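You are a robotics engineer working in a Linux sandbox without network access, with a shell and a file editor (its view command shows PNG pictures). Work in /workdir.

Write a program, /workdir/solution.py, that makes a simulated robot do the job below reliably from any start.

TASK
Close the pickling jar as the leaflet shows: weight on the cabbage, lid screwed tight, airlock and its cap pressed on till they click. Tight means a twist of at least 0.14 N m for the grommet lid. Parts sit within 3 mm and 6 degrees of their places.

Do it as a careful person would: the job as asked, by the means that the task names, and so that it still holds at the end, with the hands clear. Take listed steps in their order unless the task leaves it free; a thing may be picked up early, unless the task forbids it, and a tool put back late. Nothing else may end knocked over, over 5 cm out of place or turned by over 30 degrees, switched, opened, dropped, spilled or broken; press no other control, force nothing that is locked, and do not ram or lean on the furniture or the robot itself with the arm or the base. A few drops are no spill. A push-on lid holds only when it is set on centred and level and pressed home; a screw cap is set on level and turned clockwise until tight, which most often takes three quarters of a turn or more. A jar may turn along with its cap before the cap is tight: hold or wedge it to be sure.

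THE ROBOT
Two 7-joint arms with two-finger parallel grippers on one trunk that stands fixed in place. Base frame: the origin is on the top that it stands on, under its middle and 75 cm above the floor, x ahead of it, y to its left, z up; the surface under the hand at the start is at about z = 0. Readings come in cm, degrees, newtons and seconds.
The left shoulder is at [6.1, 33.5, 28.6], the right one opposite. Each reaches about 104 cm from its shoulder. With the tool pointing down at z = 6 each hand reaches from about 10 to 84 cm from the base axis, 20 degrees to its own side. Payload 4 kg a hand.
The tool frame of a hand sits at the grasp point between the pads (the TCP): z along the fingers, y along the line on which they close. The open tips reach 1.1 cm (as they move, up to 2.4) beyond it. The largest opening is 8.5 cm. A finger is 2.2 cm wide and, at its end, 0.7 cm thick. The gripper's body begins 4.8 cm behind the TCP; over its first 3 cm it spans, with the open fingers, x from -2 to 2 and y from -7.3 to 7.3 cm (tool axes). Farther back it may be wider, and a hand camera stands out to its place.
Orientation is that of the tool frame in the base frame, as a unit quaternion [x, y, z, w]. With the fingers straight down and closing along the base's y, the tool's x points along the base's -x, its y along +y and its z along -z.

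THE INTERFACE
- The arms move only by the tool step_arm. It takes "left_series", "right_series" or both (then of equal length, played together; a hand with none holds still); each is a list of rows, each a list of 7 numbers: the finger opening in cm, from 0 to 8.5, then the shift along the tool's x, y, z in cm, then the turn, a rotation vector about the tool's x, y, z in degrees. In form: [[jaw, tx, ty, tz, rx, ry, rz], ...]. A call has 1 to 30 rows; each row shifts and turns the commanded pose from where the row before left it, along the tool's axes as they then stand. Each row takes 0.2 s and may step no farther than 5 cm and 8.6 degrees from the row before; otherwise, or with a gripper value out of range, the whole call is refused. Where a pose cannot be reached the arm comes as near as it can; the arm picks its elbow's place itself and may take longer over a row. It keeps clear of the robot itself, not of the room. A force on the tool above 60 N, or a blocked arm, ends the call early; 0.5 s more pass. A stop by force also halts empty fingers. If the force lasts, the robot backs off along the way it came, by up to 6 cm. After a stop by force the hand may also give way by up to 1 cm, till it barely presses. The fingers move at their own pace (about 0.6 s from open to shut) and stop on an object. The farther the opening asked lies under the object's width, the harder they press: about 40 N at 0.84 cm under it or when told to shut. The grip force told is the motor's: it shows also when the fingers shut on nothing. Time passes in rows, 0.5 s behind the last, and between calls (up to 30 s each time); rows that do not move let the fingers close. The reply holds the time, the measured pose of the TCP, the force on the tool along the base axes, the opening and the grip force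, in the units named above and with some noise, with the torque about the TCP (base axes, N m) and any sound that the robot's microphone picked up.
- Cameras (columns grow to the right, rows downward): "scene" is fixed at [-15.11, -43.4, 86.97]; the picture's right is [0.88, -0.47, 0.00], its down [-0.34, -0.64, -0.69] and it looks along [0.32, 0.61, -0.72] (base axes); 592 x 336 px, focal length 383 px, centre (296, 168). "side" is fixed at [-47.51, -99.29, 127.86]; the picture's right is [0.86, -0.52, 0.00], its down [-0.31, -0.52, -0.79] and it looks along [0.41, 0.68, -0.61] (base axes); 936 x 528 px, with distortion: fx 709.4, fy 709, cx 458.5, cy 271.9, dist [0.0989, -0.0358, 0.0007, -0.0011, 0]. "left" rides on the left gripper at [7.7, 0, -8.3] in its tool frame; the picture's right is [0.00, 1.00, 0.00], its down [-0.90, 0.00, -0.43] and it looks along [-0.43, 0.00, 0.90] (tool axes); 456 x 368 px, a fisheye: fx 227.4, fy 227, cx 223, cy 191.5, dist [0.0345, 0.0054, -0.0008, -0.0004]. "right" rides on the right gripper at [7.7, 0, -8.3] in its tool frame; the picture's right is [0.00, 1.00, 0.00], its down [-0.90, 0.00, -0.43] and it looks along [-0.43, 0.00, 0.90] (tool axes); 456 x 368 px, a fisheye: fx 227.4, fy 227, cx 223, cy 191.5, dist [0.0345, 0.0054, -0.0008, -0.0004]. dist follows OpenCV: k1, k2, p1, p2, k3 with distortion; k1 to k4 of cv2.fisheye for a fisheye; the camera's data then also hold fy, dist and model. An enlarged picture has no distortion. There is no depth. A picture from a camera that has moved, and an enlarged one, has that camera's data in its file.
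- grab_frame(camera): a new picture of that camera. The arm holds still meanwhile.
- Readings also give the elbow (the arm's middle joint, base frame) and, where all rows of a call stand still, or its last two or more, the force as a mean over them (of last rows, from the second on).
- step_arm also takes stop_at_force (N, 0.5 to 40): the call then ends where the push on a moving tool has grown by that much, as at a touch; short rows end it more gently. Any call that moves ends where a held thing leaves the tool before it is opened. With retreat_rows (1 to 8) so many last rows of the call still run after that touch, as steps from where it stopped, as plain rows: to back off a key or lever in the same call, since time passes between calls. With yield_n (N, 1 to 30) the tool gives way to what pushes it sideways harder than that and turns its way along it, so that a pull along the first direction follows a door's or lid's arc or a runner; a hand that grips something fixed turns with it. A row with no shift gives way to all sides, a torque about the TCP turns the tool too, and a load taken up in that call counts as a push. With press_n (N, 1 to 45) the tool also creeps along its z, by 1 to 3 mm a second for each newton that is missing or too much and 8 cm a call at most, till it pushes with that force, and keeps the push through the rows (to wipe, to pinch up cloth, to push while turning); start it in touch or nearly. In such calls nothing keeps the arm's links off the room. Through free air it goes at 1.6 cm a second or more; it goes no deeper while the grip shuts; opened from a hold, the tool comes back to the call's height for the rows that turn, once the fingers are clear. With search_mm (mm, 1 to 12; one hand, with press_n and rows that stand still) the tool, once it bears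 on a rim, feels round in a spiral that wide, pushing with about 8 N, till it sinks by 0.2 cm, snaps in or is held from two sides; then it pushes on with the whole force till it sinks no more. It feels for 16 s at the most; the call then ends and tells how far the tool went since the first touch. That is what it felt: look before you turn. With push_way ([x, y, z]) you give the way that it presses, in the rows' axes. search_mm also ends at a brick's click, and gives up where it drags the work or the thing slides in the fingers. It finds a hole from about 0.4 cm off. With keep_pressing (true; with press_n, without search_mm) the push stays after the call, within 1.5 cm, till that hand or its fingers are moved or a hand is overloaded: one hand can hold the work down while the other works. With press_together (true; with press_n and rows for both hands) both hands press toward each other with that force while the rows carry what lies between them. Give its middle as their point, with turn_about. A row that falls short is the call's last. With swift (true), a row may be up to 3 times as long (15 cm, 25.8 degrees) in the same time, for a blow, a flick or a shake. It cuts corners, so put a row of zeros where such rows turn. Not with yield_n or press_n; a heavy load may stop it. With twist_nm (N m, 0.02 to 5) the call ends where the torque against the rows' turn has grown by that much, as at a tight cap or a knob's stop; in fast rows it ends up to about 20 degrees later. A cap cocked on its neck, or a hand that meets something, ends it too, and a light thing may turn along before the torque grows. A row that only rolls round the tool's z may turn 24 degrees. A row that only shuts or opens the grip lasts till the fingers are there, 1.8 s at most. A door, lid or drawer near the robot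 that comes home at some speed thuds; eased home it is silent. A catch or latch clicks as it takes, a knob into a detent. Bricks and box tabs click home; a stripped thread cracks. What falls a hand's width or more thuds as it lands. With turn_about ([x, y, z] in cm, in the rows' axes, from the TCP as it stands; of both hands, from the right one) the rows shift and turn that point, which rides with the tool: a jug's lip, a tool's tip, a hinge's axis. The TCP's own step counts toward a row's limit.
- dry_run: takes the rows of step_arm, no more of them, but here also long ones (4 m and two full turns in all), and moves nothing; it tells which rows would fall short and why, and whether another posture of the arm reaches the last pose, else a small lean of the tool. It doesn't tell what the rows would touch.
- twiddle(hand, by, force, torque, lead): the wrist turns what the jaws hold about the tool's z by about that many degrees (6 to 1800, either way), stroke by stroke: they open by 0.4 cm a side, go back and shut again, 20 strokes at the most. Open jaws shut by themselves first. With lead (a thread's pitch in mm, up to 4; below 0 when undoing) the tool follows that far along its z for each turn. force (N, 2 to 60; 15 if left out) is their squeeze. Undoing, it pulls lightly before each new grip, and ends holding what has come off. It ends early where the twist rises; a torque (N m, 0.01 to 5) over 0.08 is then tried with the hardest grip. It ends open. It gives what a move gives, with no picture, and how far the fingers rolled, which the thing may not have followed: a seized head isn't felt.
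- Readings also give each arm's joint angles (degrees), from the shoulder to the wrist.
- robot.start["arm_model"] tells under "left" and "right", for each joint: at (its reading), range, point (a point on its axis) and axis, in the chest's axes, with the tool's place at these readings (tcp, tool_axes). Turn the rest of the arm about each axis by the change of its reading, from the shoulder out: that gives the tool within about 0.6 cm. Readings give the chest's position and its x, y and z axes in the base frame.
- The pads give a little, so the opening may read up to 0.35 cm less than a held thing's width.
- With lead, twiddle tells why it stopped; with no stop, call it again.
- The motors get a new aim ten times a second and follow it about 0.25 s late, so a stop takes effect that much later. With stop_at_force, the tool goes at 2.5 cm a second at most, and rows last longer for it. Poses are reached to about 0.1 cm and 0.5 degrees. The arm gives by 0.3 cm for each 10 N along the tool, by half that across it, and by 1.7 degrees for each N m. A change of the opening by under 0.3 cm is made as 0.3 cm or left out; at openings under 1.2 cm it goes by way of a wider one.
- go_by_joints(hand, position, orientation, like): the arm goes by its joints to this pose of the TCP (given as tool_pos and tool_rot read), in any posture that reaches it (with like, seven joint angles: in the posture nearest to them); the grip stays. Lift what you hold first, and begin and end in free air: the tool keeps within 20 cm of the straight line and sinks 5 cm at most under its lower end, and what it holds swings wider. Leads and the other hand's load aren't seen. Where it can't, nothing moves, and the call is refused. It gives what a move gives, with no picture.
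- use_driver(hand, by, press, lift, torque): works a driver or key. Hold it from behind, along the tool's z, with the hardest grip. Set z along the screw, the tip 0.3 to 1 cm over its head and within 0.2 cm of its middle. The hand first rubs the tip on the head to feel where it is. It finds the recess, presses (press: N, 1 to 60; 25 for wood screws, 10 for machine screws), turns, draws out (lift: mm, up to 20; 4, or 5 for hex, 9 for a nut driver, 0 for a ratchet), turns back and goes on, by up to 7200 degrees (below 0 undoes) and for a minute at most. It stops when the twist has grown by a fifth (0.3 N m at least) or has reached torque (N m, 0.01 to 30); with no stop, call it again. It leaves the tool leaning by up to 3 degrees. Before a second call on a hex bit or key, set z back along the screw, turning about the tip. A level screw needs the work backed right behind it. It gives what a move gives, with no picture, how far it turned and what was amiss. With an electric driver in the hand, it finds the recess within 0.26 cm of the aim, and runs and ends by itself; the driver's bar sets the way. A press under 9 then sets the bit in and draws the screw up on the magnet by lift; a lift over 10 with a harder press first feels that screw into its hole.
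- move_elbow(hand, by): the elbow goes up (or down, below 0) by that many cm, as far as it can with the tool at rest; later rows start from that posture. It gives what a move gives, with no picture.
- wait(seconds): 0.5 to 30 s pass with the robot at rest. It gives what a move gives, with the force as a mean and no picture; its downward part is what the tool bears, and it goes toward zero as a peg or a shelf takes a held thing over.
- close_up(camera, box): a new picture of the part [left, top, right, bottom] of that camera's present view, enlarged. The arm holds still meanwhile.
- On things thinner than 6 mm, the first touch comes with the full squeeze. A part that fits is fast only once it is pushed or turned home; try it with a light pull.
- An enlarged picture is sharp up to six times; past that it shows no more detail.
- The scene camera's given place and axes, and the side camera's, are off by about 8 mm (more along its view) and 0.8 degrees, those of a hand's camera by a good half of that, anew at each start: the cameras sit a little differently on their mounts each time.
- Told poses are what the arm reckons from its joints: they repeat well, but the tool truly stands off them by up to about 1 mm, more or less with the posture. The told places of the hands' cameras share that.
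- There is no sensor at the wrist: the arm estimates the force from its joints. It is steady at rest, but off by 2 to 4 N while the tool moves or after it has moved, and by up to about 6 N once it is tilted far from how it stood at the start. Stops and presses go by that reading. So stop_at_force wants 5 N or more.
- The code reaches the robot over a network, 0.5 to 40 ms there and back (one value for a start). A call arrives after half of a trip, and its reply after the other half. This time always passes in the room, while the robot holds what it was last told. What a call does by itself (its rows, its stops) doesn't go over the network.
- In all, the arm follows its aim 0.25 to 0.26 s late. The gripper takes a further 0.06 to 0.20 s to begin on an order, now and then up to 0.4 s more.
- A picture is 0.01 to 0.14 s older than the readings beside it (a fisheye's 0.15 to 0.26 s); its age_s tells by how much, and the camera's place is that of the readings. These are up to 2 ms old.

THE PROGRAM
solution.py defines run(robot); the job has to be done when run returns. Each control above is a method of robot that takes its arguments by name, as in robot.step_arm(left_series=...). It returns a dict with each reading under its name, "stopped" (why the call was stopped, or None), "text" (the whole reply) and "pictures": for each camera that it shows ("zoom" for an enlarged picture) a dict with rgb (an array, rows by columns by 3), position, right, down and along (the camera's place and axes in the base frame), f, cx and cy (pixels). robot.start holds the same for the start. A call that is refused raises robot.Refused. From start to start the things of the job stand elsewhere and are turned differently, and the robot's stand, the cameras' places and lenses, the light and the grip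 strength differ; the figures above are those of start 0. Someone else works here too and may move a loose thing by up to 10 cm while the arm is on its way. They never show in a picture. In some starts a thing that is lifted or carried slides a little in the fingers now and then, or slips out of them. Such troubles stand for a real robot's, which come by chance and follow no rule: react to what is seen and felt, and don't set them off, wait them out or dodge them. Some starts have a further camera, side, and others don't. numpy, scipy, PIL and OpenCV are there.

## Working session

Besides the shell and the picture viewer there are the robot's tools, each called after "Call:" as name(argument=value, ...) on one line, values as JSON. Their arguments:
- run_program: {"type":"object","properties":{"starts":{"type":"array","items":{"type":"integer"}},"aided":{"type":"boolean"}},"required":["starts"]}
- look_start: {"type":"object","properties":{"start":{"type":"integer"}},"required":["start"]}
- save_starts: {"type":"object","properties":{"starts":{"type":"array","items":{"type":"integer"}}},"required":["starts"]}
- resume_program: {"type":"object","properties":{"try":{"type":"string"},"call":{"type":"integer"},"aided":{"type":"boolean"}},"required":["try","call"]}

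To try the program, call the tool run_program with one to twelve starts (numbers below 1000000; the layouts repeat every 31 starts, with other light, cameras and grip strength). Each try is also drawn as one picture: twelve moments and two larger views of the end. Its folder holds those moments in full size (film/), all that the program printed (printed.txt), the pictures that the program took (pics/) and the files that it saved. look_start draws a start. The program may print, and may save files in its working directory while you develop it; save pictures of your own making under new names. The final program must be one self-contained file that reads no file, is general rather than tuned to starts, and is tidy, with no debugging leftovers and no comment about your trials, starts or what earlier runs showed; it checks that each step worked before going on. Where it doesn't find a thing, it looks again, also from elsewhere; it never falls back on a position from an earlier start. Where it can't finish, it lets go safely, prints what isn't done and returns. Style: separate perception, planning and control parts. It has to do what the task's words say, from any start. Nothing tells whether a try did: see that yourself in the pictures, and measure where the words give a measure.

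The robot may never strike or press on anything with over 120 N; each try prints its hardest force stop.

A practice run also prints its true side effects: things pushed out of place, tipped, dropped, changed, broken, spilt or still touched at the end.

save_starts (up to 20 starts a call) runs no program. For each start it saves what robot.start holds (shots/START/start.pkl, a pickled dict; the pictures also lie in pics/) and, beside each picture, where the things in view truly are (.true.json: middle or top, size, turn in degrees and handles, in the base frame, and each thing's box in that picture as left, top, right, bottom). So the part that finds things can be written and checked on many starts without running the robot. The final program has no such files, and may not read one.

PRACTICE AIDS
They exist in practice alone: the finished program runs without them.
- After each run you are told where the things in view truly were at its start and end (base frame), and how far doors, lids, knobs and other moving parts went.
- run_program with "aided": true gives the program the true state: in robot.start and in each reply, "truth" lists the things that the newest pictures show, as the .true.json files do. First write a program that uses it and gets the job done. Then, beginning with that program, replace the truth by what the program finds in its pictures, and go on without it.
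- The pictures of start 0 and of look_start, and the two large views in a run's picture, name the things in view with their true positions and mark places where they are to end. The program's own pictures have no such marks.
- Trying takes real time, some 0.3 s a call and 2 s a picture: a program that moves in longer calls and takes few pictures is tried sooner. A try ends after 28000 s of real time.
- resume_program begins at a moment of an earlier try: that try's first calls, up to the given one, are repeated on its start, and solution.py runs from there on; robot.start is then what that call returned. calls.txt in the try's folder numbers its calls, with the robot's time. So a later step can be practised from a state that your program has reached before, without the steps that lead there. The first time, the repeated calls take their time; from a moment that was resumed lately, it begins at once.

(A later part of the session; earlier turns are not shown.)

```bash
cd /workdir && cat src/b_parts*
```

```text
# ======================================================================================
# Models of the parts and of the hand
# ======================================================================================

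@dataclass(frozen=True)
class Hold:
    """A stretch of a part that the pads can take."""
    width: float
    lowest: float       # the pads stay above this height of the part
    reach: float        # how far the tips go past the part's axis
    play: float = 2.0   # by how much the fingers open wider on their way in
    cost: float = 0.0
    beside: float = 0.0     # how far from the axis, where they pinch a wall


@dataclass(frozen=True)
class Part:
    name: str
    rings: tuple        # its body: inner radius, outer radius, bottom, top
    looks: tuple = ()   # what a camera sees of it: radius, bottom, top, tint
    marks: tuple = ()   # dark lines drawn round it: radius, height
    rests: tuple = (0,)     # tilts at which it is laid out on the bench
    tumbles: tuple = ()     # and those at which it may also come to rest after a fall
    holds: tuple = ()
    rough_holds: tuple = ()     # good enough to move it into the open
    seat: float = 0.0   # height of its foot above the jar's foot once it is home
    entry: float = 0.0  # from this far above its seat it may touch something
    drop: float = 0.0   # how far above its seat it may be let go
    play: tuple = ()    # how far beside and above its seat, and how tilted, it can be once it is set on
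    crown: Hold = None  # where the fingertips can press on it from above
    knob: Hold = None   # where they can take it again once it lies in its place

    @property
    def radius(self):
        return max(ring[1] for ring in self.rings)

    @property
    def height(self):
        return max(ring[3] for ring in self.rings)

    @property
    def extent(self):
        return np.hypot(self.radius, self.height / 2)

    def middle(self, place):
        return place.at(self.height / 2)

    def resting(self, spot, axis):
        """Its place with a given axis, its middle over a spot and its lowest point as high as that spot."""
        place = Place(spot - axis * self.height / 2, axis)
        return Place(place.foot + (spot[2] - self.skin(place)[:, 2].min()) * UP, axis)

    def distance(self, place, points):
        polar = place.polar(points)
        return np.min([box_distance(polar, (inner or -outer, bottom), (outer, top))
                       for inner, outer, bottom, top in self.rings], axis=0)

    def sits(self, place, jar):
        """Whether it stands on the jar, centred, level and low enough."""
        beside, height = jar.polar(place.foot)
        return beside < self.play[0] and -1 < height - self.seat < self.play[1] and place.tilt < self.play[2]

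    def skin(self, place):
        """Points spread over the outside of the part."""
        return np.vstack([place.circle(outer, height, 16) for _, outer, bottom, top in self.rings
                          for height in np.linspace(bottom, top, 2 + int((top - bottom) / 2))])


JAR = Part("jar",
           rings=((0, 5.1, 0, 1.5), (0, 4.85, 1.5, 9.2), (4.5, 4.85, 9.2, 11.4), (3.6, 3.95, 11.4, 13.4)),
           looks=((4.6, 1.3, 9.2, "purple"), (5.16, 0.3, 1.3, "teal")))
WEIGHT = Part("weight",
              rings=((0, 3.3, 0, 1.4), (0, 0.9, 1.4, 3.6)),
              looks=((3.32, 0.25, 1.2, "pale"), (0.9, 1.2, 3.45, "pale")),
              tumbles=(90, 137.5, 180), holds=(Hold(1.8, 1.85, 0.8),),
              rough_holds=(Hold(1.8, 1.85, 0.8), Hold(6.6, 0.2, 0.8, 1.5, 1.0), Hold(6.6, 1.4, 0.8, 1.5, 1.0)),
              seat=9.2, entry=4.6, drop=0.9, play=(1.5, 0.8, 6), knob=Hold(1.8, 2.5, 0.8, 1.0))
LID = Part("lid",
           rings=((4.1, 4.5, 0, 1.2), (0, 4.5, 1.2, 1.6), (0, 2.25, 1.6, 3.4), (0.42, 0.9, 3.4, 3.6)),
           looks=((4.533, 0.15, 1.6, "teal"), (2.165, 1.6, 3.4, "teal"), (0.92, 3.4, 3.6, "orange")),
           tumbles=(171.6, 180), holds=(Hold(4.5, 2.0, 0.7),),
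           seat=12.2, entry=1.6, play=(0.8, 1.0, 6))
CUP = Part("airlock cup",
           rings=((0, 0.4, 0, 2.6), (0, 1.75, 2.6, 2.9), (1.55, 1.75, 2.9, 8.8)),
           looks=((1.745, 2.63, 8.83, "pale"), (0.41, 0.03, 2.63, "pale")), marks=((1.75, 5.55),),
           rests=(90,), tumbles=(180,), holds=(Hold(3.5, 4.4, 1.0), Hold(3.5, 5.6, 0.6, 1.2, cost=1.5)),
           rough_holds=tuple(Hold(3.5, lowest, 0.4, 1.2, abs(lowest - 4.6) / 2) for lowest in (3.2, 4.6, 6.0, 7.0)),
           seat=13.2, entry=3.0, play=(0.5, 0.8, 6), crown=Hold(2.7, 9.1, 0, 0))
BELL = Part("float bell",
            rings=((0, 1.05, 0, 3.4), (0, 0.4, 3.4, 5.2)),
            looks=((1.055, 0.01, 3.36, "yellow"), (0.403, 3.36, 5.2, "yellow")),
            rests=(0, 90), holds=(Hold(0.8, 3.9, 0.5, 1.5),),
            rough_holds=(Hold(2.1, 0.6, 0.5, 1.5), Hold(2.1, 0.6, 0.15, 1.2, 1.0), Hold(2.1, -0.4, 0.15, 1.2, 1.5)),
            seat=17.0, entry=5.4, drop=2.2, play=(0.7, 1.0, 12), knob=Hold(0.8, 4.65, 1.1, 1.7))
CAP = Part("vent cap",
           rings=((0, 2.15, 0, 2.0),),
           looks=((2.168, 0.1, 1.96, "red"),),
           tumbles=(90,), holds=(Hold(4.3, 0.45, 0.8), Hold(4.3, 0.45, 0.5, 1.0, cost=1.5)),
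           rough_holds=tuple(Hold(4.3, lowest, reach, play, cost) for lowest in (0.0, 0.45, 1.2)
                             for reach, play, cost in ((0.8, 2.0, 0.0), (0.5, 1.0, 1.5))),
           seat=21.2, entry=1.3, play=(0.5, 0.6, 6), crown=Hold(0, 2.3, 0, 0))
SOCKET = Part("socket", rings=((0, 1.4, 0, 3.0),))
PARTS = (JAR, LID, WEIGHT, CUP, BELL, CAP)

CAP_BORE = 1.78
CUP_STEM = 2.65
LID_SKIRT = tuple(Hold(0.5, lowest, 1.2, 1.7, beside=beside)
                  for lowest in (0.85, 0.35, -0.2, -0.65, -0.85) for beside in (4.28, -4.28))
THREAD_PITCH = 0.4
THREAD_RISE = 0.6       # a lid that is only set on stands this much above its seat
BOARD_HALF = np.array([13.5, 26.0])
BOARD_TOP = 1.1
SOCKET_AT = (-10.0, 18.5, BOARD_TOP)
OPEN = 8.5
CAMERA = Pose(np.array([7.7, 0, -8.3]), np.array([[0, -0.903, -0.430], [1, 0, 0], [0, -0.430, 0.903]]))


def tool_axes(azimuth, tilt, axis=UP):
    """Fingers down along an axis and tilted about their closing line; below 0 the camera is the lower side."""
    return basis(axis) @ turn(azimuth * UP) @ np.diag([-1.0, 1.0, -1.0]) @ turn(tilt * LEFT)


def tip_reach(width):
    """How far the fingertips stand out beyond the TCP at this opening."""
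    return np.sqrt(5.715 ** 2 - (width / 2 - 0.55) ** 2) - 3.256


def hand_boxes(width):
    """The gripper as boxes in the tool frame: low corner, high corner, margin to keep."""
    tip, gap = tip_reach(width), width / 2
    finger = [((-1.1, gap, tip - 0.6), (1.1, gap + 0.8, tip), 0.2),
              ((-1.1, gap, tip - 3.8), (1.1, gap + 1.4, tip - 0.6), 0.2),
              ((-2.0, gap, tip - 6.0), (2.0, min(gap + 3.6, 7.4), tip - 3.8), 0.4),
              ((-2.0, 0.0, -9.5), (2.0, 6.3 + 0.13 * width, -4.8), 0.5)]
    mirrored = [((low[0], -high[1], low[2]), (high[0], -low[1], high[2]), margin) for low, high, margin in finger]
    cameras = [((3.5, -1.5, -11.6), (9.8, 1.5, -8.2), 0.7), ((3.3, -4.6, -16.8), (8.0, 4.6, -14.0), 0.7),
               ((-5.6, -1.5, -12.0), (-2.0, 1.5, -8.0), 0.5)]
    return finger + mirrored + cameras


@lru_cache(maxsize=None)
def hand_balls(width):
    """The hand as balls in the tool frame: rows of x, y, z and radius."""
    balls = [(0, 0, -depth, 4.6) for depth in (11.5, 14, 17, 20, 23, 27)]
    for low, high, margin in hand_boxes(width):
        ticks = [np.linspace(a, b, 2 + int((b - a) / (0.5 + 3 * margin))) for a, b in zip(low, high)]
        balls += [(*point, margin) for point in itertools.product(*ticks)]
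    return np.array(balls)


@dataclass(frozen=True, eq=False)
class Load:
    """A part in the hand, with its place in the tool frame."""
    part: Part
    place: Place
    width: float

    def pose_for(self, goal, azimuth):
        """The tool pose that puts the part at a place, turned about its axis by azimuth."""
        axes = tool_axes(azimuth, 0, goal.axis) @ align(self.place.axis, -UP)
        return Pose(goal.foot - axes @ self.place.foot, axes)

    def pose_near(self, goal, pose):
        """The tool pose that puts the part at a place with the least turn from a given pose."""
        axes = align(pose.axes @ self.place.axis, goal.axis) @ pose.axes
        return Pose(goal.foot - axes @ self.place.foot, axes)

    def balls(self):
        skin = self.part.skin(self.place)
        return np.column_stack([skin, np.full(len(skin), 0.5)])


def is_hidden(eye, points, width, load=None):
    """Which points (tool frame) the fingers or their load hide from the eye."""
    way = points - eye
    way = np.where(np.abs(way) < 1e-9, 1e-9, way)
    hidden = np.zeros(len(points), bool)
    for low, high, _ in hand_boxes(width)[:8]:
        near, far = (np.subtract(low, 0.15) - eye) / way, (np.add(high, 0.15) - eye) / way
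        entry, leave = np.minimum(near, far).max(axis=1), np.maximum(near, far).min(axis=1)
        hidden |= (entry < leave) & (entry > 0) & (entry < 1)
    if load is not None:
        rays = eye + unit(way)[:, None] * np.arange(6, 20, 0.6)[:, None]
        hidden |= load.part.distance(load.place, rays).min(axis=1) < 0.5
    return hidden
```

```bash
cd /workdir && cat src/c_see.py
```

```text
# ======================================================================================
# Perception
# ======================================================================================

CONTRAST = 0.1      # the step in tint that counts as a clear edge


class View:
    """One picture, with the camera that took it."""

    def __init__(self, picture, mount):
        axes = np.array([picture["right"], picture["down"], picture["along"]], float).T
        self.told = Pose(np.array(picture["position"], float), Rotation.from_matrix(axes).as_matrix())
        self.mount = mount
        self.focal = np.array([picture["f"], picture.get("fy", picture["f"])])
        self.centre = np.array([picture["cx"], picture["cy"]]) - 0.5
        self.lens = [*picture["dist"][::-1], 1.0] if picture.get("model") == "fisheye" else None
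        self.rgb = np.asarray(picture["rgb"], np.float32)
        self.size = np.array(self.rgb.shape[1::-1])
        self.maps = {}

    @property
    def camera(self):
        return self.mount.correct(self.told)

    def project(self, points):
        local = self.camera.inner(points)
        if self.lens is None:
            return local[..., :2] / np.maximum(local[..., 2:], 1e-3) * self.focal + self.centre
        off_axis = np.arctan2(norm(local[..., :2]), local[..., 2])
        bent = off_axis * np.polyval(self.lens, off_axis ** 2)
        return unit(local[..., :2]) * bent[..., None] * self.focal + self.centre

    def shows(self, points):
        pixels = self.project(points)
        inside = np.all((pixels > 3) & (pixels < self.size - 4), axis=-1)
        return inside if self.lens is None else inside & (norm(pixels - self.centre) < 235)

    def pixels_per_cm(self, point):
        depth = norm(point - self.camera.origin) if self.lens else self.camera.inner(point)[2]
        return self.focal[0] / max(depth, 1.0)

    def tint(self, name, blur):
        """A map that is high where the picture has a tint."""
        blur = round(max(blur, 0.8), 1)
        if (name, blur) not in self.maps:
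            red, green, blue = cv2.split(cv2.GaussianBlur(self.rgb, (0, 0), blur) + 6)
            top = np.maximum(red, np.maximum(green, blue))
            warm, sunny, light = (red - green) / top, (green - blue) / top, np.log(top / 260)
            self.maps[name, blur] = {
                "pale": lambda: 0.3 * light - np.hypot(warm, sunny),
                "teal": lambda: -0.6 * warm,
                "yellow": lambda: 0.7 * sunny - 0.2 * np.abs(warm),
                "red": lambda: 0.6 * warm - 1.3 * np.abs(sunny),
                "purple": lambda: 0.4 * warm - sunny,
                "orange": lambda: 0.4 * (warm + sunny),
                "tan": lambda: -np.clip(warm, 0, 0.45) - np.clip(0.1 - sunny, 0, 0.1),
                "shade": lambda: 0.5 * np.log(green / 260)}[name]()
        return self.maps[name, blur]

    def read(self, name, pixels, blur):
        flat = pixels.reshape(len(pixels), -1, 2).astype(np.float32)
        values = cv2.remap(self.tint(name, blur), flat, None, cv2.INTER_LINEAR, borderMode=cv2.BORDER_REPLICATE)
        return values.reshape(pixels.shape[:-1])


class Mount:
    """How a hand's camera truly sits, against the place that is told for it."""

    def __init__(self):
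        self.error = np.zeros(6)
        self.known = False

    def correct(self, told, error=None):
        error = self.error if error is None else error
        return Pose(told.outer(error[:3]), told.axes @ turn(error[3:]))

    def calibrate(self, sightings, height, slack):
        """From (told camera pose, one point in the camera's frame) pairs and that point's height.

        Returns by how much each sighting is missed.
        """
        def misses(guess):
            miss = np.array([self.correct(told, guess[:6]).inner(guess[6:]) - seen for told, seen in sightings])
            rays = unit(np.array([seen for _, seen in sightings]))
            return miss - 0.6 * rays * np.sum(miss * rays, axis=1, keepdims=True)

        def residuals(guess):
            return np.concatenate([misses(guess).ravel() / 0.05, guess[:6] / 0.4, [(guess[8] - height) / slack]])

        told, seen = sightings[0]
        guess = least_squares(residuals, [*self.error, *self.correct(told).outer(seen)], loss="soft_l1").x
        self.error = guess[:6]
        return norm(misses(guess))


def entry_depth(place, cylinders, eye, rays, shrink=0.0):
    """How far unit rays from the eye run before they enter one of a part's cylinders."""
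    frame = Pose(place.foot, basis(place.axis))
    start, way = frame.inner(eye), rays @ frame.axes + 1e-9
    flat, mixed = norm(way[:, :2]) ** 2, way[:, :2] @ start[:2]
    depth = np.full(len(rays), np.inf)
    for radius, bottom, top, *_ in cylinders:
        root = mixed ** 2 - flat * (start[:2] @ start[:2] - (radius - shrink) ** 2)
        half = np.sqrt(np.maximum(root, 0))
        ends = (np.array([[bottom + shrink], [top - shrink]]) - start[2]) / way[:, 2]
        enter = np.maximum((-mixed - half) / flat, ends.min(axis=0))
        leave = np.minimum((-mixed + half) / flat, ends.max(axis=0))
        depth = np.minimum(depth, np.where((root > 0) & (enter < leave), enter, np.inf))
    return depth


@dataclass(frozen=True, eq=False)
class Edges:
    """Points on the edges of a part as a camera sees them. Normals point out of the tint."""
    points: np.ndarray
    normals: np.ndarray
    tints: np.ndarray


def visible_edges(part, place, eye, covered):
    """The outlines of a part's tints, its inner edges (tint "shade") and its marks (tint "line")."""
    points, normals, tints = [], [], []
    for radius, bottom, top, tint in part.looks:
        count = int(16 + 16 * radius)
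        rims = np.vstack([place.circle(radius, bottom, count), place.circle(radius, top, count)])
        tangents = np.cross(place.axis, rims - place.foot)
        spots, ways = [rims], [tangents]
        distance, level = place.polar(eye)
        if distance > radius:
            toward = (eye - place.at(level)) / distance
            heights = np.arange(bottom + 0.15, top, 0.25)[:, None]
            for side in (-1, 1):
                spoke = toward * radius / distance + side * np.cross(place.axis, toward) * np.sqrt(1 - (radius / distance) ** 2)
                spots.append(place.at(heights) + radius * spoke)
                ways.append(np.tile(place.axis, (len(heights), 1)))
        spots, ways = np.vstack(spots), unit(np.vstack(ways))
        rays = unit(spots - eye)
        across = np.cross(rays, ways)
        shown = (norm(across) > 0.3) & (entry_depth(place, part.looks, eye, rays, 0.01) > norm(spots - eye) - 0.1)
        across = unit(across)
        alike = [look for look in part.looks if look[3] == tint]
        plus, minus = (np.isfinite(entry_depth(place, alike, eye, unit(spots + sign * 0.12 * across - eye)))
                       for sign in (1, -1))
        inner = plus & minus & (place.polar(spots)[1] > bottom + 0.01) & (part is not JAR)
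        shown &= (plus != minus) | inner
        points.append(spots[shown])
        normals.append(np.where(plus[:, None], -across, across)[shown])
        tints.append(np.where(inner, "shade", tint)[shown])
    for radius, height in part.marks:
        spots = place.circle(radius, height, 72)
        spokes, rays = unit(spots - place.at(height)), unit(spots - eye)
        shown = np.sum(spokes * rays, axis=1) < -0.25
        points.append(spots[shown])
        normals.append(unit(np.cross(rays, np.cross(place.axis, spokes)))[shown])
        tints.append(np.full(shown.sum(), "line"))
    points, normals, tints = np.vstack(points), np.vstack(normals), np.concatenate(tints)
    free = ~covered(points)
    return Edges(points[free], normals[free], tints[free])


@dataclass(frozen=True, eq=False)
class Guess:
    """A place to begin a fit from, and how far the part may be off it along the given axes."""
    place: Place
    axes: np.ndarray
    shift: tuple
    swing: tuple


@dataclass(frozen=True, eq=False)
class Fit:
    place: Place
    quality: float      # the share of the outline that the picture bears out
    score: float        # the same, with inner edges and the sharpness of the match counted in
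    view: View          # None if the part was out of view

    def shows(self, part):
        """Whether the match is good enough to take it for that part; glass has weak edges."""
        return self.quality > (0.4 if part is JAR else 0.7)

    @property
    def sure(self):
        return self.quality > 0.88


class Fitter:
    """Fits the outline of a part to one picture.

    Against a cluttered background any change in brightness counts as an edge of a pale part.
    """

    def __init__(self, view, part, covered, cluttered=False):
        self.view, self.part, self.cluttered = view, part, cluttered
        self.covered = lambda points: covered(points) | ~view.shows(points)
        self.eye = view.camera.origin

    def steps(self, edges, offsets, span, shifts=np.zeros((1, 2))):
        """How clear the edge is at each point, at offsets along its normal or for shifts in pixels."""
        view, spots = self.view, edges.points[:, None] + offsets[:, None] * edges.normals[:, None]
        blur = 0.4 * span * view.pixels_per_cm(edges.points.mean(axis=0))
        inner, outer = (view.project(spots + sign * span * edges.normals[:, None]) + shifts for sign in (-1, 1))
        drops = np.zeros(inner.shape[:2])
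        for tint in set(edges.tints):
            rows = edges.tints == tint
            read = partial(view.read, blur=blur)
            within, without = inner[rows], outer[rows]
            if tint == "line":
                drops[rows] = np.minimum(read("shade", within), read("shade", without)) - read("shade", (within + without) / 2)
            elif tint != "shade":
                drops[rows] = read(tint, within) - read(tint, without)
            if tint == "shade" or (tint == "pale" and self.cluttered):
                drops[rows] = np.maximum(drops[rows], np.abs(read("shade", within) - read("shade", without)))
        return drops / CONTRAST

    def slide(self, guess, reach):
        """The guess moved along its first two axes to where its outline fits best, with a score."""
        edges = visible_edges(self.part, guess.place, self.eye, self.covered)
        rows = edges.tints != "shade"
        if rows.sum() < 12:
            return -1.0, guess
        edges = Edges(edges.points[rows], edges.normals[rows], edges.tints[rows])
        ticks = np.arange(-reach, reach + 0.01, 0.25)
        moves = np.array(list(itertools.product(ticks, ticks))) @ guess.axes[:, :2].T
        middle = self.part.middle(guess.place)
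        shifts = self.view.project(middle + moves) - self.view.project(middle)
        scores = np.tanh(self.steps(edges, np.zeros(1), 0.25, shifts) / 1.5).mean(axis=0)
        best = np.argmax(scores - 0.03 * norm(moves) / max(reach, 1))
        return scores[best], replace(guess, place=Place(guess.place.foot + moves[best], guess.place.axis))

    def refine(self, guess):
        """Draw the outline onto the nearest edges, held back by what the guess allows."""
        part, place = self.part, guess.place
        grain = max(0.06, 1.6 / self.view.pixels_per_cm(part.middle(place)))
        stiffness = np.zeros((6, 6))
        stiffness[:3, :3] = guess.axes.T / np.array(guess.shift)[:, None]
        stiffness[3:, 3:] = guess.axes.T / np.radians(guess.swing)[:, None]
        for window in (0.6, 0.5, 0.35, 0.25, 0.2, 0.15, 0.15):
            edges = visible_edges(part, place, self.eye, self.covered)
            outline = edges.tints != "shade"
            if outline.sum() < 12:
                return Fit(place, 0.0, 0.0, None)
            offsets = np.linspace(-window, window, 25)
            drops = self.steps(edges, offsets, max(grain, window / 4))
            summits = drops >= cv2.dilate(drops, np.ones((1, 5), np.uint8))
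            liked = summits * np.tanh(np.maximum(drops, 0)) * np.exp(-0.5 * (offsets / (0.7 * window)) ** 2)
            peak = np.abs(offsets - offsets[liked.argmax(axis=1)][:, None]) <= 1.5 * grain
            height = np.where(peak, drops, 0).max(axis=1)
            crest = np.maximum(np.where(peak, drops, 0) - 0.6 * height[:, None], 0) + 1e-9
            found = crest @ offsets / crest.sum(axis=1)
            strength = np.clip(height, 0, 1)
            middle = part.middle(place)
            slopes = np.hstack([edges.normals, np.cross(edges.points - middle, edges.normals)])
            strayed = np.concatenate([middle - part.middle(guess.place), np.cross(guess.place.axis, place.axis)])
            change = np.zeros(6)
            for spread in (window, window / 2, window / 4):
                weights = strength * np.where(outline, 1, 0.3) / (1 + ((found - slopes @ change) / spread) ** 2)
                weights = np.sqrt(weights / len(weights)) / 0.012
                change = np.linalg.lstsq(np.vstack([slopes * weights[:, None], stiffness]),
                                         np.concatenate([found * weights, -stiffness @ strayed]), rcond=None)[0]
            axis = turn(np.degrees(change[3:])) @ place.axis
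            place = Place(middle + change[:3] - axis * part.height / 2, axis)
        miss = np.abs(found - slopes @ change)
        clear = np.clip(2 * height, 0, 1)
        sharp = clear * np.exp(-0.5 * (miss / 0.05) ** 2)
        return Fit(place, (clear * (miss < 0.11))[outline].mean(),
                   np.average(sharp, weights=np.where(outline, 1, 0.5)), self.view)

    def best(self, guesses, reach):
        slid = sorted((self.slide(guess, reach) for guess in guesses), key=lambda entry: -entry[0])
        return max((self.refine(guess) for _, guess in slid[:4]), key=lambda fit: fit.score)

    def right_way_up(self, place):
        """The cap has the same outline both ways up; its open end is the one that shows an inner rim."""
        flipped = Place(place.at(CAP.height), -place.axis)
        near, far = (place, flipped) if (self.eye - CAP.middle(place)) @ place.axis < 0 else (flipped, place)
        rim = near.circle(CAP_BORE, 0, 48)
        rim = rim[~self.covered(rim)]
        if len(rim) < 8:
            return place
        normals = unit(np.cross(rim - self.eye, np.cross(near.axis, rim - near.foot)))
        steps = self.steps(Edges(rim, normals, np.full(len(rim), "shade")), np.linspace(-0.1, 0.1, 9), 0.07)
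        return near if np.percentile(steps.max(axis=1), 30) > 1.2 else far


def resting_guesses(bench, part, spot, slack):
    """The usual and the odd ways in which a part can rest over a spot; slack is the doubt in height."""
    def guess(axis, floor, swing, doubt=slack):
        return Guess(part.resting(np.array([*spot[:2], floor]), axis), np.eye(3), (3, 3, doubt), swing)

    def level(tilts):
        return [guess(turn(azimuth * UP) @ turn(tilt * LEFT) @ UP, floor, (3, 3, 30) if tilt % 180 else (0.5, 0.5, 1))
                for floor in floors for tilt in tilts for azimuth in range(0, 360, 15 if tilt % 180 else 360)]

    local = bench.board.inner(spot)[:2]
    outside = np.abs(local) - BOARD_HALF
    floors = [floor for floor, possible in ((BOARD_TOP, outside.max() < 1.5), (0.0, outside.max() > -0.5)) if possible]
    usual, side = level(part.rests), np.argmax(outside)
    if part is not JAR and -1 < outside[side] < part.extent:    # it may hang over the board's edge
        outward = bench.board.axes[:, side] * np.sign(local[side])
        if 90 in part.rests:
            usual += [guess(unit(turn(azimuth * UP) @ outward - 0.25 * UP) * sign, 0.0, (8, 8, 30), 0.5)
                      for sign in (1, -1) for azimuth in range(-60, 61, 20)]
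        else:
            tilt = np.arcsin(BOARD_TOP / (part.radius + 0.6))
            usual.append(guess(np.cos(tilt) * UP + np.sin(tilt) * outward, 0.0, (4, 4, 1), 0.3))
    return usual, level(part.tumbles)


def bench_map(view, tint, height, step):
    """A tint as seen from above on a level plane, with the grid points and which of them are in view."""
    xs, ys = np.arange(-8, 62, step), np.arange(-90, 70, step)
    grid = np.stack(np.broadcast_arrays(xs[:, None], ys, height), axis=-1)
    pixels = view.project(grid)
    return view.read(tint, pixels, 0.8), grid, view.shows(grid) & (pixels[..., 1] < 225)


def find_board(view):
    """The best match of the board's rectangle in a picture from above: score and pose."""
    step = 0.25
    tan, grid, shown = bench_map(view, "tan", BOARD_TOP, step)
    slopes = [np.clip(cv2.Sobel(cv2.GaussianBlur(tan, (0, 0), 1.2), -1, *order) / 0.25, -1, 1) * shown
              for order in ((0, 1), (1, 0))]
    share = np.linspace(-0.95, 0.95, 30)
    rim = [(np.roll([sign, along], side) * BOARD_HALF, side, sign)
           for side in (0, 1) for sign in (-1, 1) for along in share]
    margin = 120
    padded = np.pad(slopes, ((0, 0), (margin, margin), (margin, margin)))
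    best = (-1.0, None)
    for yaw in np.arange(-12, 12.1, 0.5):
        axes, total = turn(yaw * UP), np.zeros(tan.shape, np.float32)
        for point, side, sign in rim:
            row, column = margin + np.round(axes[:2, :2] @ point / step).astype(int)
            total -= sign * padded[side, row:row + tan.shape[0], column:column + tan.shape[1]]
        cell = np.unravel_index(total.argmax(), total.shape)
        if total[cell] / len(rim) > best[0]:
            best = (total[cell] / len(rim), Pose(grid[cell] * [1, 1, 0], axes))
    return best


def find_blobs(view, bench, part, count):
    """Spots on the bench where a patch of a part's tint and size stands out."""
    radius, bottom, top, tint = part.looks[0]
    step = 0.4
    height = BOARD_TOP + (top - 2 if part is JAR else min(radius, top / 2 + 0.3))
    values, grid, shown = bench_map(view, tint, height, step)

    def disc(size):
        return cv2.getStructuringElement(cv2.MORPH_ELLIPSE, (2 * int(size / step) + 1,) * 2)

    values = cv2.morphologyEx(cv2.GaussianBlur(values, (0, 0), 0.7), cv2.MORPH_CLOSE, disc(0.4 * radius))
    patches = cv2.morphologyEx(values, cv2.MORPH_OPEN, disc(0.62 * min(radius, 0.6 * part.height)))
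    patches = cv2.GaussianBlur(patches - cv2.morphologyEx(patches, cv2.MORPH_OPEN, disc(radius + 1.6)), (0, 0), 0.5 * radius / step)
    points = grid.reshape(-1, 3)
    patches[~shown | (bench.fixture_distance(points * [1, 1, 0] + 2 * UP) < 0).reshape(shown.shape)] = 0
    peaks = np.flatnonzero((patches == cv2.dilate(patches, disc(2.5))) & (patches > 0.03))
    return points[peaks[np.argsort(-patches.ravel()[peaks])][:count]]


class Eye:
    """The camera on one hand: measures parts on the bench, on the jar and in the fingers."""

    def __init__(self, robot, hand, bench):
        self.robot, self.hand, self.bench = robot, hand, bench
        self.mount = Mount()
        self.whole = View(robot.start["pictures"][hand.side], self.mount)

    def overview(self):
        self.hand.rest()
        return View(self.robot.grab_frame(camera=self.hand.side)["pictures"][self.hand.side], self.mount)

    def close_up(self, centre, radius):
        """An enlarged picture of what lies within a radius of a point; None if that is out of view."""
        self.hand.rest()
        whole, pose = self.whole, self.hand.pose
        whole.told = Pose(pose.outer(CAMERA.origin), pose.axes @ CAMERA.axes)
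        if not whole.shows(centre):
            return None
        pixels = whole.project(Place(centre, unit(centre - whole.camera.origin)).circle(1.1 * radius, 0, 12))
        middle, half = (pixels.max(axis=0) + pixels.min(axis=0)) / 2, max(np.ptp(pixels, axis=0).max() / 2, 32)
        box = np.clip([middle - half, middle + half], 0, whole.size).astype(int)
        return View(self.robot.close_up(camera=self.hand.side, box=box.ravel().tolist())["pictures"]["zoom"], self.mount)

    def fitter(self, view, part, cluttered=False):
        """A fitter that leaves out what the fingers and the other parts hide."""
        hand, eye = self.hand, view.camera.origin
        pose, load = hand.pose, hand.load
        others = [(other, place) for other, place in self.bench.places.items()
                  if other is not part and other is not (load and load.part)]

        def covered(points):
            hidden = is_hidden(pose.inner(eye), pose.inner(points), hand.width, None if load and load.part is part else load)
            for other, place in others:
                if (part, other) not in ((WEIGHT, JAR), (BELL, CUP)) or place.polar(points)[0].min() > other.radius:
                    hidden |= entry_depth(place, other.looks, eye, unit(points - eye), -0.1) < norm(points - eye) - 0.4
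            return hidden

        return Fitter(view, part, covered, cluttered)

    def measure(self, part, guesses, reach, odd_guesses=()):
        """The best fit within reach of the guesses; the odd ones count only where they fit clearly better."""
        view = self.close_up(part.middle(guesses[0].place), part.extent + reach + 0.5)
        if view is None:
            return Fit(guesses[0].place, 0.0, 0.0, None)
        fitter = self.fitter(view, part)
        fit = fitter.best(guesses, reach)
        if odd_guesses and not fit.sure:
            odd = fitter.best(odd_guesses, reach)
            fit = odd if odd.quality > max(0.8, fit.quality + 0.1) else fit
        if part is CUP and 45 < fit.place.tilt < 135:   # only the stem tells its ends apart
            other = fitter.refine(replace(guesses[0], place=Place(fit.place.at(CUP_STEM + CUP.height), -fit.place.axis),
                                          shift=(1, 1, 0.1), swing=(3, 3, 3)))
            fit = max(fit, other, key=lambda entry: entry.score)
        return replace(fit, place=fitter.right_way_up(fit.place)) if part is CAP else fit

    def resting(self, part, spot, reach=2.5):
        """A part that rests on the bench within reach of a spot."""
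        usual, odd = resting_guesses(self.bench, part, spot, 0.04 if self.mount.known else 0.5)
        return self.measure(part, usual, reach, odd if self.mount.known else ())

    def near(self, part, place, slack, swing=0.7, reach=1.5):
        """A part that stands near a place; slack and swing are the doubts in its height and its tilt."""
        return self.measure(part, [Guess(place, np.eye(3), (3, 3, slack), (swing, swing, 1))], reach)

    def on_jar(self, part, expected):
        """A part that should be at a place on the jar, but may have stuck higher up or askew."""
        fit = self.near(part, expected, 0.05, 4 if part is BELL else 0.7)
        if fit.quality > 0.8 and part.sits(fit.place, self.bench.places[JAR]):
            return fit
        axes = [UP, *(unit(UP + 0.35 * heading(azimuth)) for azimuth in range(0, 360, 60))]
        guesses = [Guess(Place(expected.at(height + part.height / 2) - axis * part.height / 2, axis),
                         np.eye(3), (3, 3, 0.7), (10, 10, 1))
                   for height in np.linspace(0, part.entry, 3) for axis in axes]
        return max(fit, self.measure(part, guesses, 3.0), key=lambda entry: entry.score)

    def search(self, view, part):
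        """The best fit of a part among the likely spots of an overview, or None."""
        fits = []
        for spot in find_blobs(view, self.bench, part, 5):
            if all(other is part or other.distance(place, spot[None]) > 0 for other, place in self.bench.places.items()):
                fit = self.resting(part, spot)
                if fit.shows(part) and self.in_plain_sight(part, fit):
                    fits.append(fit)
                    if fit.quality > (0.6 if part is JAR else 0.9):
                        break
        return max(fits, key=lambda fit: fit.quality, default=None)

    def in_plain_sight(self, part, fit):
        """Whether a match is neither a drawing on the leaflet nor a mere glimpse."""
        hidden = self.fitter(fit.view, part).covered(part.skin(fit.place))
        return hidden.mean() < 0.6 and self.bench.fixture_distance(part.middle(fit.place)[None])[0] > -0.3

    def held(self):
        """The part in the fingers, which may have slid or swung between the pads."""
        self.hand.rest()
        pose, load = self.hand.pose, self.hand.load
        place, axes = load.place.carried_by(pose), pose.axes[:, [0, 2, 1]]
        view = self.close_up(load.part.middle(place), load.part.extent + 1.5)
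        fitter = self.fitter(view, load.part, True)
        fit = fitter.refine(Guess(place, axes, (0.25, 0.25, 0.04), (1, 1, 3)))
        if norm(load.part.middle(fit.place) - load.part.middle(place)) < 0.3:   # no slide: the grip tells more
            fit = fitter.refine(Guess(place, axes, (0.07, 0.07, 0.04), (1, 1, 3)))
        if not fit.sure or fit.score < 0.8:
            pivot, guesses = pose.outer((0, 0, tip_reach(load.width) - 0.8)), []
            for swing in (0, 7, -7, 15, -15, 25, -25, 37, -37, 50, -50):
                rotation = turn(swing * pose.axes[:, 1])
                swung = Place(pivot + rotation @ (place.foot - pivot), rotation @ place.axis)
                guesses.append(Guess(swung, axes, (1, 1, 0.04), (2, 2, 10)))
            other = fitter.best(guesses, 1.5)
            fit = other if other.score > fit.score + 0.06 else fit
        return fit
```

```bash
cd /workdir && sed -n 1,300p src/d_plan.py
```

```text
# ======================================================================================
# Planning
# ======================================================================================

TRAVEL_HEIGHT = 33.0    # hand and load stay above this while the arm goes by its joints
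MEETING = (38.0, 0.0, 47.0)     # in front of the robot and above everything on the table


class Arm:
    """Kinematics of one arm: a shoulder and a wrist of three joints each, and an elbow."""
    REACH = (25.0, 72.0)

    def __init__(self, start, side):
        model = start["arm_model"][side]
        chest = Pose(np.array(start["chest position"]), np.array(start["chest axes"]).T)
        self.side = side
        self.known = self.joints = np.array(model["at"])
        self.limits = np.array(model["range"]) + [4, -4]
        self.points = chest.outer(model["point"])
        self.joint_axes = unit(np.array(model["axis"]) @ chest.axes.T)
        self.tool = Pose(chest.outer(model["tcp"]), chest.axes @ np.array(model["tool_axes"]).T)
        self.upright, points, axes = self.forward(np.zeros(7))
        self.signs = np.sign(axes[:, 1] + axes[:, 2])
        self.shoulder = np.array([*points[0, :2], points[1, 2]])
        self.links = np.diff([*points[[1, 3, 5], 2], self.upright.origin[2]])

    def forward(self, joints):
        """The tool's pose, and a point on and the direction of each joint's axis."""
        frame, points, axes = Pose(np.zeros(3), np.eye(3)), [], []
        for point, axis, change in zip(self.points, self.joint_axes, joints - self.known):
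            points.append(frame.outer(point))
            axes.append(frame.axes @ axis)
            frame = frame.turned(turn(axes[-1] * change), points[-1])
        return Pose(frame.outer(self.tool.origin), frame.axes @ self.tool.axes), np.array(points), np.array(axes)

    def stretch(self, pose):
        return pose.origin - self.links[2] * pose.axes[:, 2] - self.shoulder

    def reaches(self, pose):
        return self.REACH[0] < norm(self.stretch(pose)) < self.REACH[1]

    def climb(self, pose, rise):
        """Poses that lead up by some height, bent toward or away from the shoulder where the reach ends."""
        poses = []
        for height in np.linspace(0, rise, 1 + int(np.ceil(max(rise, 0) / 7)))[1:]:
            stretch = self.stretch(pose) + height * UP
            level = stretch * [1, 1, 0]
            near, far = np.sqrt(np.maximum(np.add(self.REACH, (1, -1)) ** 2 - stretch[2] ** 2, 0))
            poses.append(pose.shifted(height * UP + unit(level) * np.clip(norm(level), near, far) - level))
        return poses

    def postures(self, pose, swivel):
        """Joint angles within the limits that reach a pose, with the elbow swung out by swivel."""
        upper, lower, _ = self.links
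        stretch = self.stretch(pose)
        span, way = norm(stretch), unit(stretch)
        along = (upper ** 2 - lower ** 2 + span ** 2) / (2 * span)
        elbow = along * way + np.sqrt(upper ** 2 - along ** 2) * turn(swivel * way) @ unit(UP - way * way[2])
        found = []
        for flip in (1, -1):
            first, second = self._bearing(elbow, flip)
            frame = turn(first * UP) @ turn(second * LEFT)
            third, fourth = self._bearing((stretch - elbow) @ frame, 1)
            rest = (frame @ turn(third * UP) @ turn(fourth * LEFT)).T @ pose.axes @ self.upright.axes.T
            for twist in (1, -1):
                fifth, sixth = self._bearing(rest[:, 2], twist)
                seventh = np.degrees(np.arctan2(twist * rest[2, 1], -twist * rest[2, 0]))
                found.append(self.signs * [first, second, third, fourth, fifth, sixth, seventh])
        return [joints for joints in found if self.slack(joints) > 0]

    @staticmethod
    def _bearing(way, sign):
        return np.degrees([np.arctan2(sign * way[1], sign * way[0]), sign * np.arctan2(norm(way[:2]), way[2])])

    def slack(self, joints):
        return min((joints - self.limits[:, 0]).min(), (self.limits[:, 1] - joints).min())

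    def follow(self, poses):
        """The easiest unbroken series of postures along poses, with its cost, or None."""
        spans = [norm(self.stretch(pose)) for pose in poses]
        spare = min(min(spans) - self.REACH[0], self.REACH[1] - max(spans))
        if spare < 0:
            return None
        for swivel in (0, 20, -20, 40, -40):
            choices, paths = [self.postures(pose, swivel) for pose in poses], []
            for first in choices[0] if all(choices) else []:
                path = [first]
                for choice in choices[1:]:
                    path.append(min(choice, key=lambda joints: np.abs(joints - path[-1]).sum()))
                path = np.array(path)
                if np.abs(np.diff(path[:, 4:], axis=0)).max(initial=0) < 40:
                    cost = (abs(swivel) / 25 + max(0, 3 - spare) / 2 + np.abs(path[:, [2, 4]]).max() / 100
                            + max(0, 20 - self.slack(path)) / 15 + max(0, 25 - np.abs(path[:, 5]).min()) / 10
                            + np.abs(first - self.joints).max() / 400)
                    paths.append((cost, path))
            if paths:
                return min(paths, key=lambda entry: entry[0])
        return None

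    def drift(self, poses):
        """The postures that the arm takes by itself along poses: it moves its joints as little as it can."""
        path = [self.joints]
        for goal in poses:
            pose, points, axes = self.forward(path[-1])
            slopes = np.vstack([np.radians(np.cross(axes, pose.origin - points).T), axes.T])
            path.append(path[-1] + np.linalg.pinv(slopes) @ [*(goal.origin - pose.origin), *turn_vector(goal.axes @ pose.axes.T)])

    def balls(self, joints):
        """The arm from the middle of the upper arm to the wrist, as balls in the base frame."""
        shoulder, elbow, wrist = self.forward(joints)[1][[1, 3, 5]]
        centres = np.vstack([np.linspace(shoulder, elbow, 7)[3:], np.linspace(elbow, wrist, 8)[1:]])
        return np.column_stack([centres, np.full(len(centres), 6.5)])


class Bench:
    """What is known of the surroundings: the board, the parts, and the zones to keep out of."""

    def __init__(self, board=None, places=()):
        self.board = board
        self.places = dict(places)

    def without(self, part):
        return Bench(self.board, (entry for entry in self.places.items() if entry[0] is not part))

    def floor(self, point):
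        """Height of the surface under a point."""
        on_board = self.board is None or np.all(np.abs(self.board.inner(point)[:2]) < BOARD_HALF)
        return BOARD_TOP if on_board else 0.0

    def floor_distance(self, points):
        board = box_distance(self.board.inner(points).T, (*-BOARD_HALF, -5), (*BOARD_HALF, BOARD_TOP))
        return np.minimum(points[:, 2], board)

    def fixture_distance(self, points):
        """Distance to the robot's stand, to the leaflet behind the board and to the rest of the table."""
        across, along, height = self.board.inner(points).T
        leaflet = np.maximum(0.94 * (BOARD_HALF[0] + 1 - across) + 0.34 * height, height - 28)
        tall = np.minimum(np.maximum(height - 38, 20 - points[:, 0]), height - 20)  # nothing tall stands by the arms' bases
        beyond = np.maximum(BOARD_HALF[1] + 21 - np.abs(along), tall)
        for place in self.places.values():
            if abs(self.board.inner(place.foot)[1]) > BOARD_HALF[1] + 9:    # where a part has rolled, there is room
                beyond = np.maximum(beyond, 13 - norm((points - place.foot)[:, :2]))
        mirrored = np.column_stack([points[:, 0], np.abs(points[:, 1]), points[:, 2]])
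        return np.min([leaflet, beyond,
                       box_distance((norm(points[:, :2]), height), (-5, -5), (5, 8.7)),
                       box_distance(points.T, (-11.5, -2.7, 8.5), (7.8, 2.7, 10.4)),
                       line_distance(points, (0, 0, 10), (-24, 0, 90)) - 2.5,
                       line_distance(mirrored, (6, 33, 0), (6, 33, 30)) - 4.7,
                       norm(mirrored - (6, 33, 28)) - 7.0,
                       SOCKET.distance(Place(self.board.outer(SOCKET_AT), UP), points)], axis=0)

    def clearance(self, balls, apart_from=None, floor=True):
        """The gap left between balls and the surroundings."""
        points = balls[:, :3]
        gaps = self.fixture_distance(points)
        if floor:
            gaps = np.minimum(gaps, self.floor_distance(points))
        for part, place in self.places.items():
            near = norm(points - part.middle(place)) < part.extent + balls[:, 3] + 3
            if part is not apart_from and near.any():
                gaps[near] = np.minimum(gaps[near], part.distance(place, points[near]))
        return (gaps - balls[:, 3]).min()


def placed_balls(poses, balls):
    return np.vstack([np.column_stack([pose.outer(balls[:, :3]), balls[:, 3]]) for pose in poses])


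def body_balls(width, load=None):
    hand = hand_balls(round(width, 1))
    return hand if load is None else np.vstack([hand, load.balls()])


def lowest_point(pose, width, load):
    balls = placed_balls([pose], body_balls(width, load))
    return (balls[:, 2] - balls[:, 3]).min()


def filled_in(poses, length=2.5):
    return poses[:1] + [step for a, b in zip(poses, poses[1:]) for step in a.steps_to(b, length, 15.0)]


def over(start, goal):
    """From one pose to another: first up, then across, then down."""
    rise = goal.origin[2] - start.origin[2]
    return [start.shifted(rise * UP) if rise > 0 else goal.shifted(-rise * UP), goal]


@dataclass(frozen=True, eq=False)
class Route:
    """Poses to go through, the first of them in free air."""
    arm: Arm
    poses: list
    lead: list          # the way down to them from the travelling height
    joints: np.ndarray  # the posture in which to begin that way
    cost: float


@dataclass(frozen=True)
class Grasp:
    """How a part is taken: where along it, and at what tilt of the fingers against its axis."""
    part: Part
    hold: Hold
    tilt: float
    skew: float = 0.0   # a lying part may be met at a slant
    sweep: int = 0      # how far the hand is to turn it clockwise

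    @property
    def span(self):
        """The opening at which the pads meet the part."""
        skew = np.radians(abs(self.skew))
        return (self.hold.width + 2.2 * np.sin(skew)) / np.cos(skew)

    @property
    def opening(self):
        return min(self.span + self.hold.play, OPEN)

    @property
    def height(self):
        """Where along the part the middle line of the pads crosses its axis."""
        tilt = np.radians(abs(self.tilt))
        return self.hold.lowest + self.hold.reach * np.cos(tilt) + 1.1 * np.sin(tilt)

    @property
    def bite(self):
        """How far the pads reach beyond the part's foot, when they come from that end."""
        tilt = np.radians(abs(self.tilt))
        return self.height + 1 / max(abs(np.cos(tilt)) / self.hold.reach, np.sin(tilt) / 1.1)

    def pose(self, place, azimuth):
        axes = tool_axes(azimuth, self.tilt, place.axis)
        centre = place.at(self.height) + self.hold.beside * axes[:, 1]
        pose = Pose(centre + (self.hold.reach - tip_reach(self.hold.width)) * axes[:, 2], axes)
        return pose.turned(turn(self.skew * UP), centre)

    def load(self):
        place = Place(np.zeros(3), UP)
        return Load(self.part, place.seen_from(replace(self, skew=0).pose(place, 0)), self.hold.width)


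class Planner:
    """Finds grasps, viewpoints and routes that the arm can reach and that touch nothing."""

    def __init__(self, bench):
        self.bench = bench
        self.variety = 0.0      # lets other choices win, after the best ones have failed
        self.dice = np.random.default_rng(0)

    def cheapest(self, options, check, count=1):
        """The best results of check over (cost, option) pairs, which are tried in order of their cost."""
        found = []
        options = [(cost + self.variety * self.dice.random() ** 0.2, option) for cost, option in options]
        for cost, option in sorted(options, key=lambda entry: entry[0]):
            if len(found) >= count + 9 or (len(found) >= count and cost + 0.7 > found[count - 1][0]):
                break
            route = check(option)
            if route is not None:
                found.append((cost + route.cost, option, route))
                found.sort(key=lambda entry: entry[0])
        return [(option, replace(route, cost=cost - self.variety)) for cost, option, route in found[:count]]

    def route(self, arm, poses, width, load=None, wanted=1.0, beyond=()):
        """Check a series of poses; those beyond it only have to be in reach. None if it cannot be done."""
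        hand = body_balls(width)
        if not all(map(arm.reaches, poses)) or self.bench.clearance(placed_balls(poses[-1:], hand)) < 0:
            return None
        lead = [*arm.climb(poses[0], TRAVEL_HEIGHT - lowest_point(poses[0], width, load))[::-1], poses[0]]
        dense = filled_in(lead + poses[1:])
        balls = placed_balls(dense, hand)
        if self.bench.clearance(balls) < 0:
            return None
        if load:
            along, at_end = (self.bench.clearance(placed_balls(series, load.balls()), load.part, False)
                             for series in (dense, dense[-1:]))
            if along < min(-0.25, at_end - 0.1):
                return None
        followed = arm.follow(dense + filled_in([poses[-1], *beyond])[1:])
        if followed is None:
            return None
        cost, path = followed
        gap = self.bench.clearance(np.vstack([balls[balls[:, 3] > 0.3], *map(arm.balls, path[::-3])]))
        return Route(arm, poses, lead, path[0], cost + 2 * max(0, wanted - gap) / wanted) if gap > 0 else None

    def arm_keeps_clear(self, arm, poses):
        """Whether the arm, left to itself from its present posture, can follow poses and touches nothing."""
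        dense = filled_in(poses)
        if not all(map(arm.reaches, dense)):
            return False
        path = arm.drift(dense)
        return arm.slack(path) > -3 and self.bench.clearance(np.vstack([*map(arm.balls, path[::2])])) > 0

    def way_in(self, arm, start, width, load):
        """A pose to which a load can go on the level toward the middle of the board and then rise, or None."""
        middle = load.part.middle(load.place.carried_by(start))
        along = self.bench.board.inner(middle)[1]
        shift = (self.bench.board.outer((1.0, np.clip(along, -10, 10), 0)) - middle) * [1, 1, 0]
        balls, rise = body_balls(width, load), TRAVEL_HEIGHT - lowest_point(start, width, load)
        for length in np.arange(norm(shift), 2, -1.5):
```

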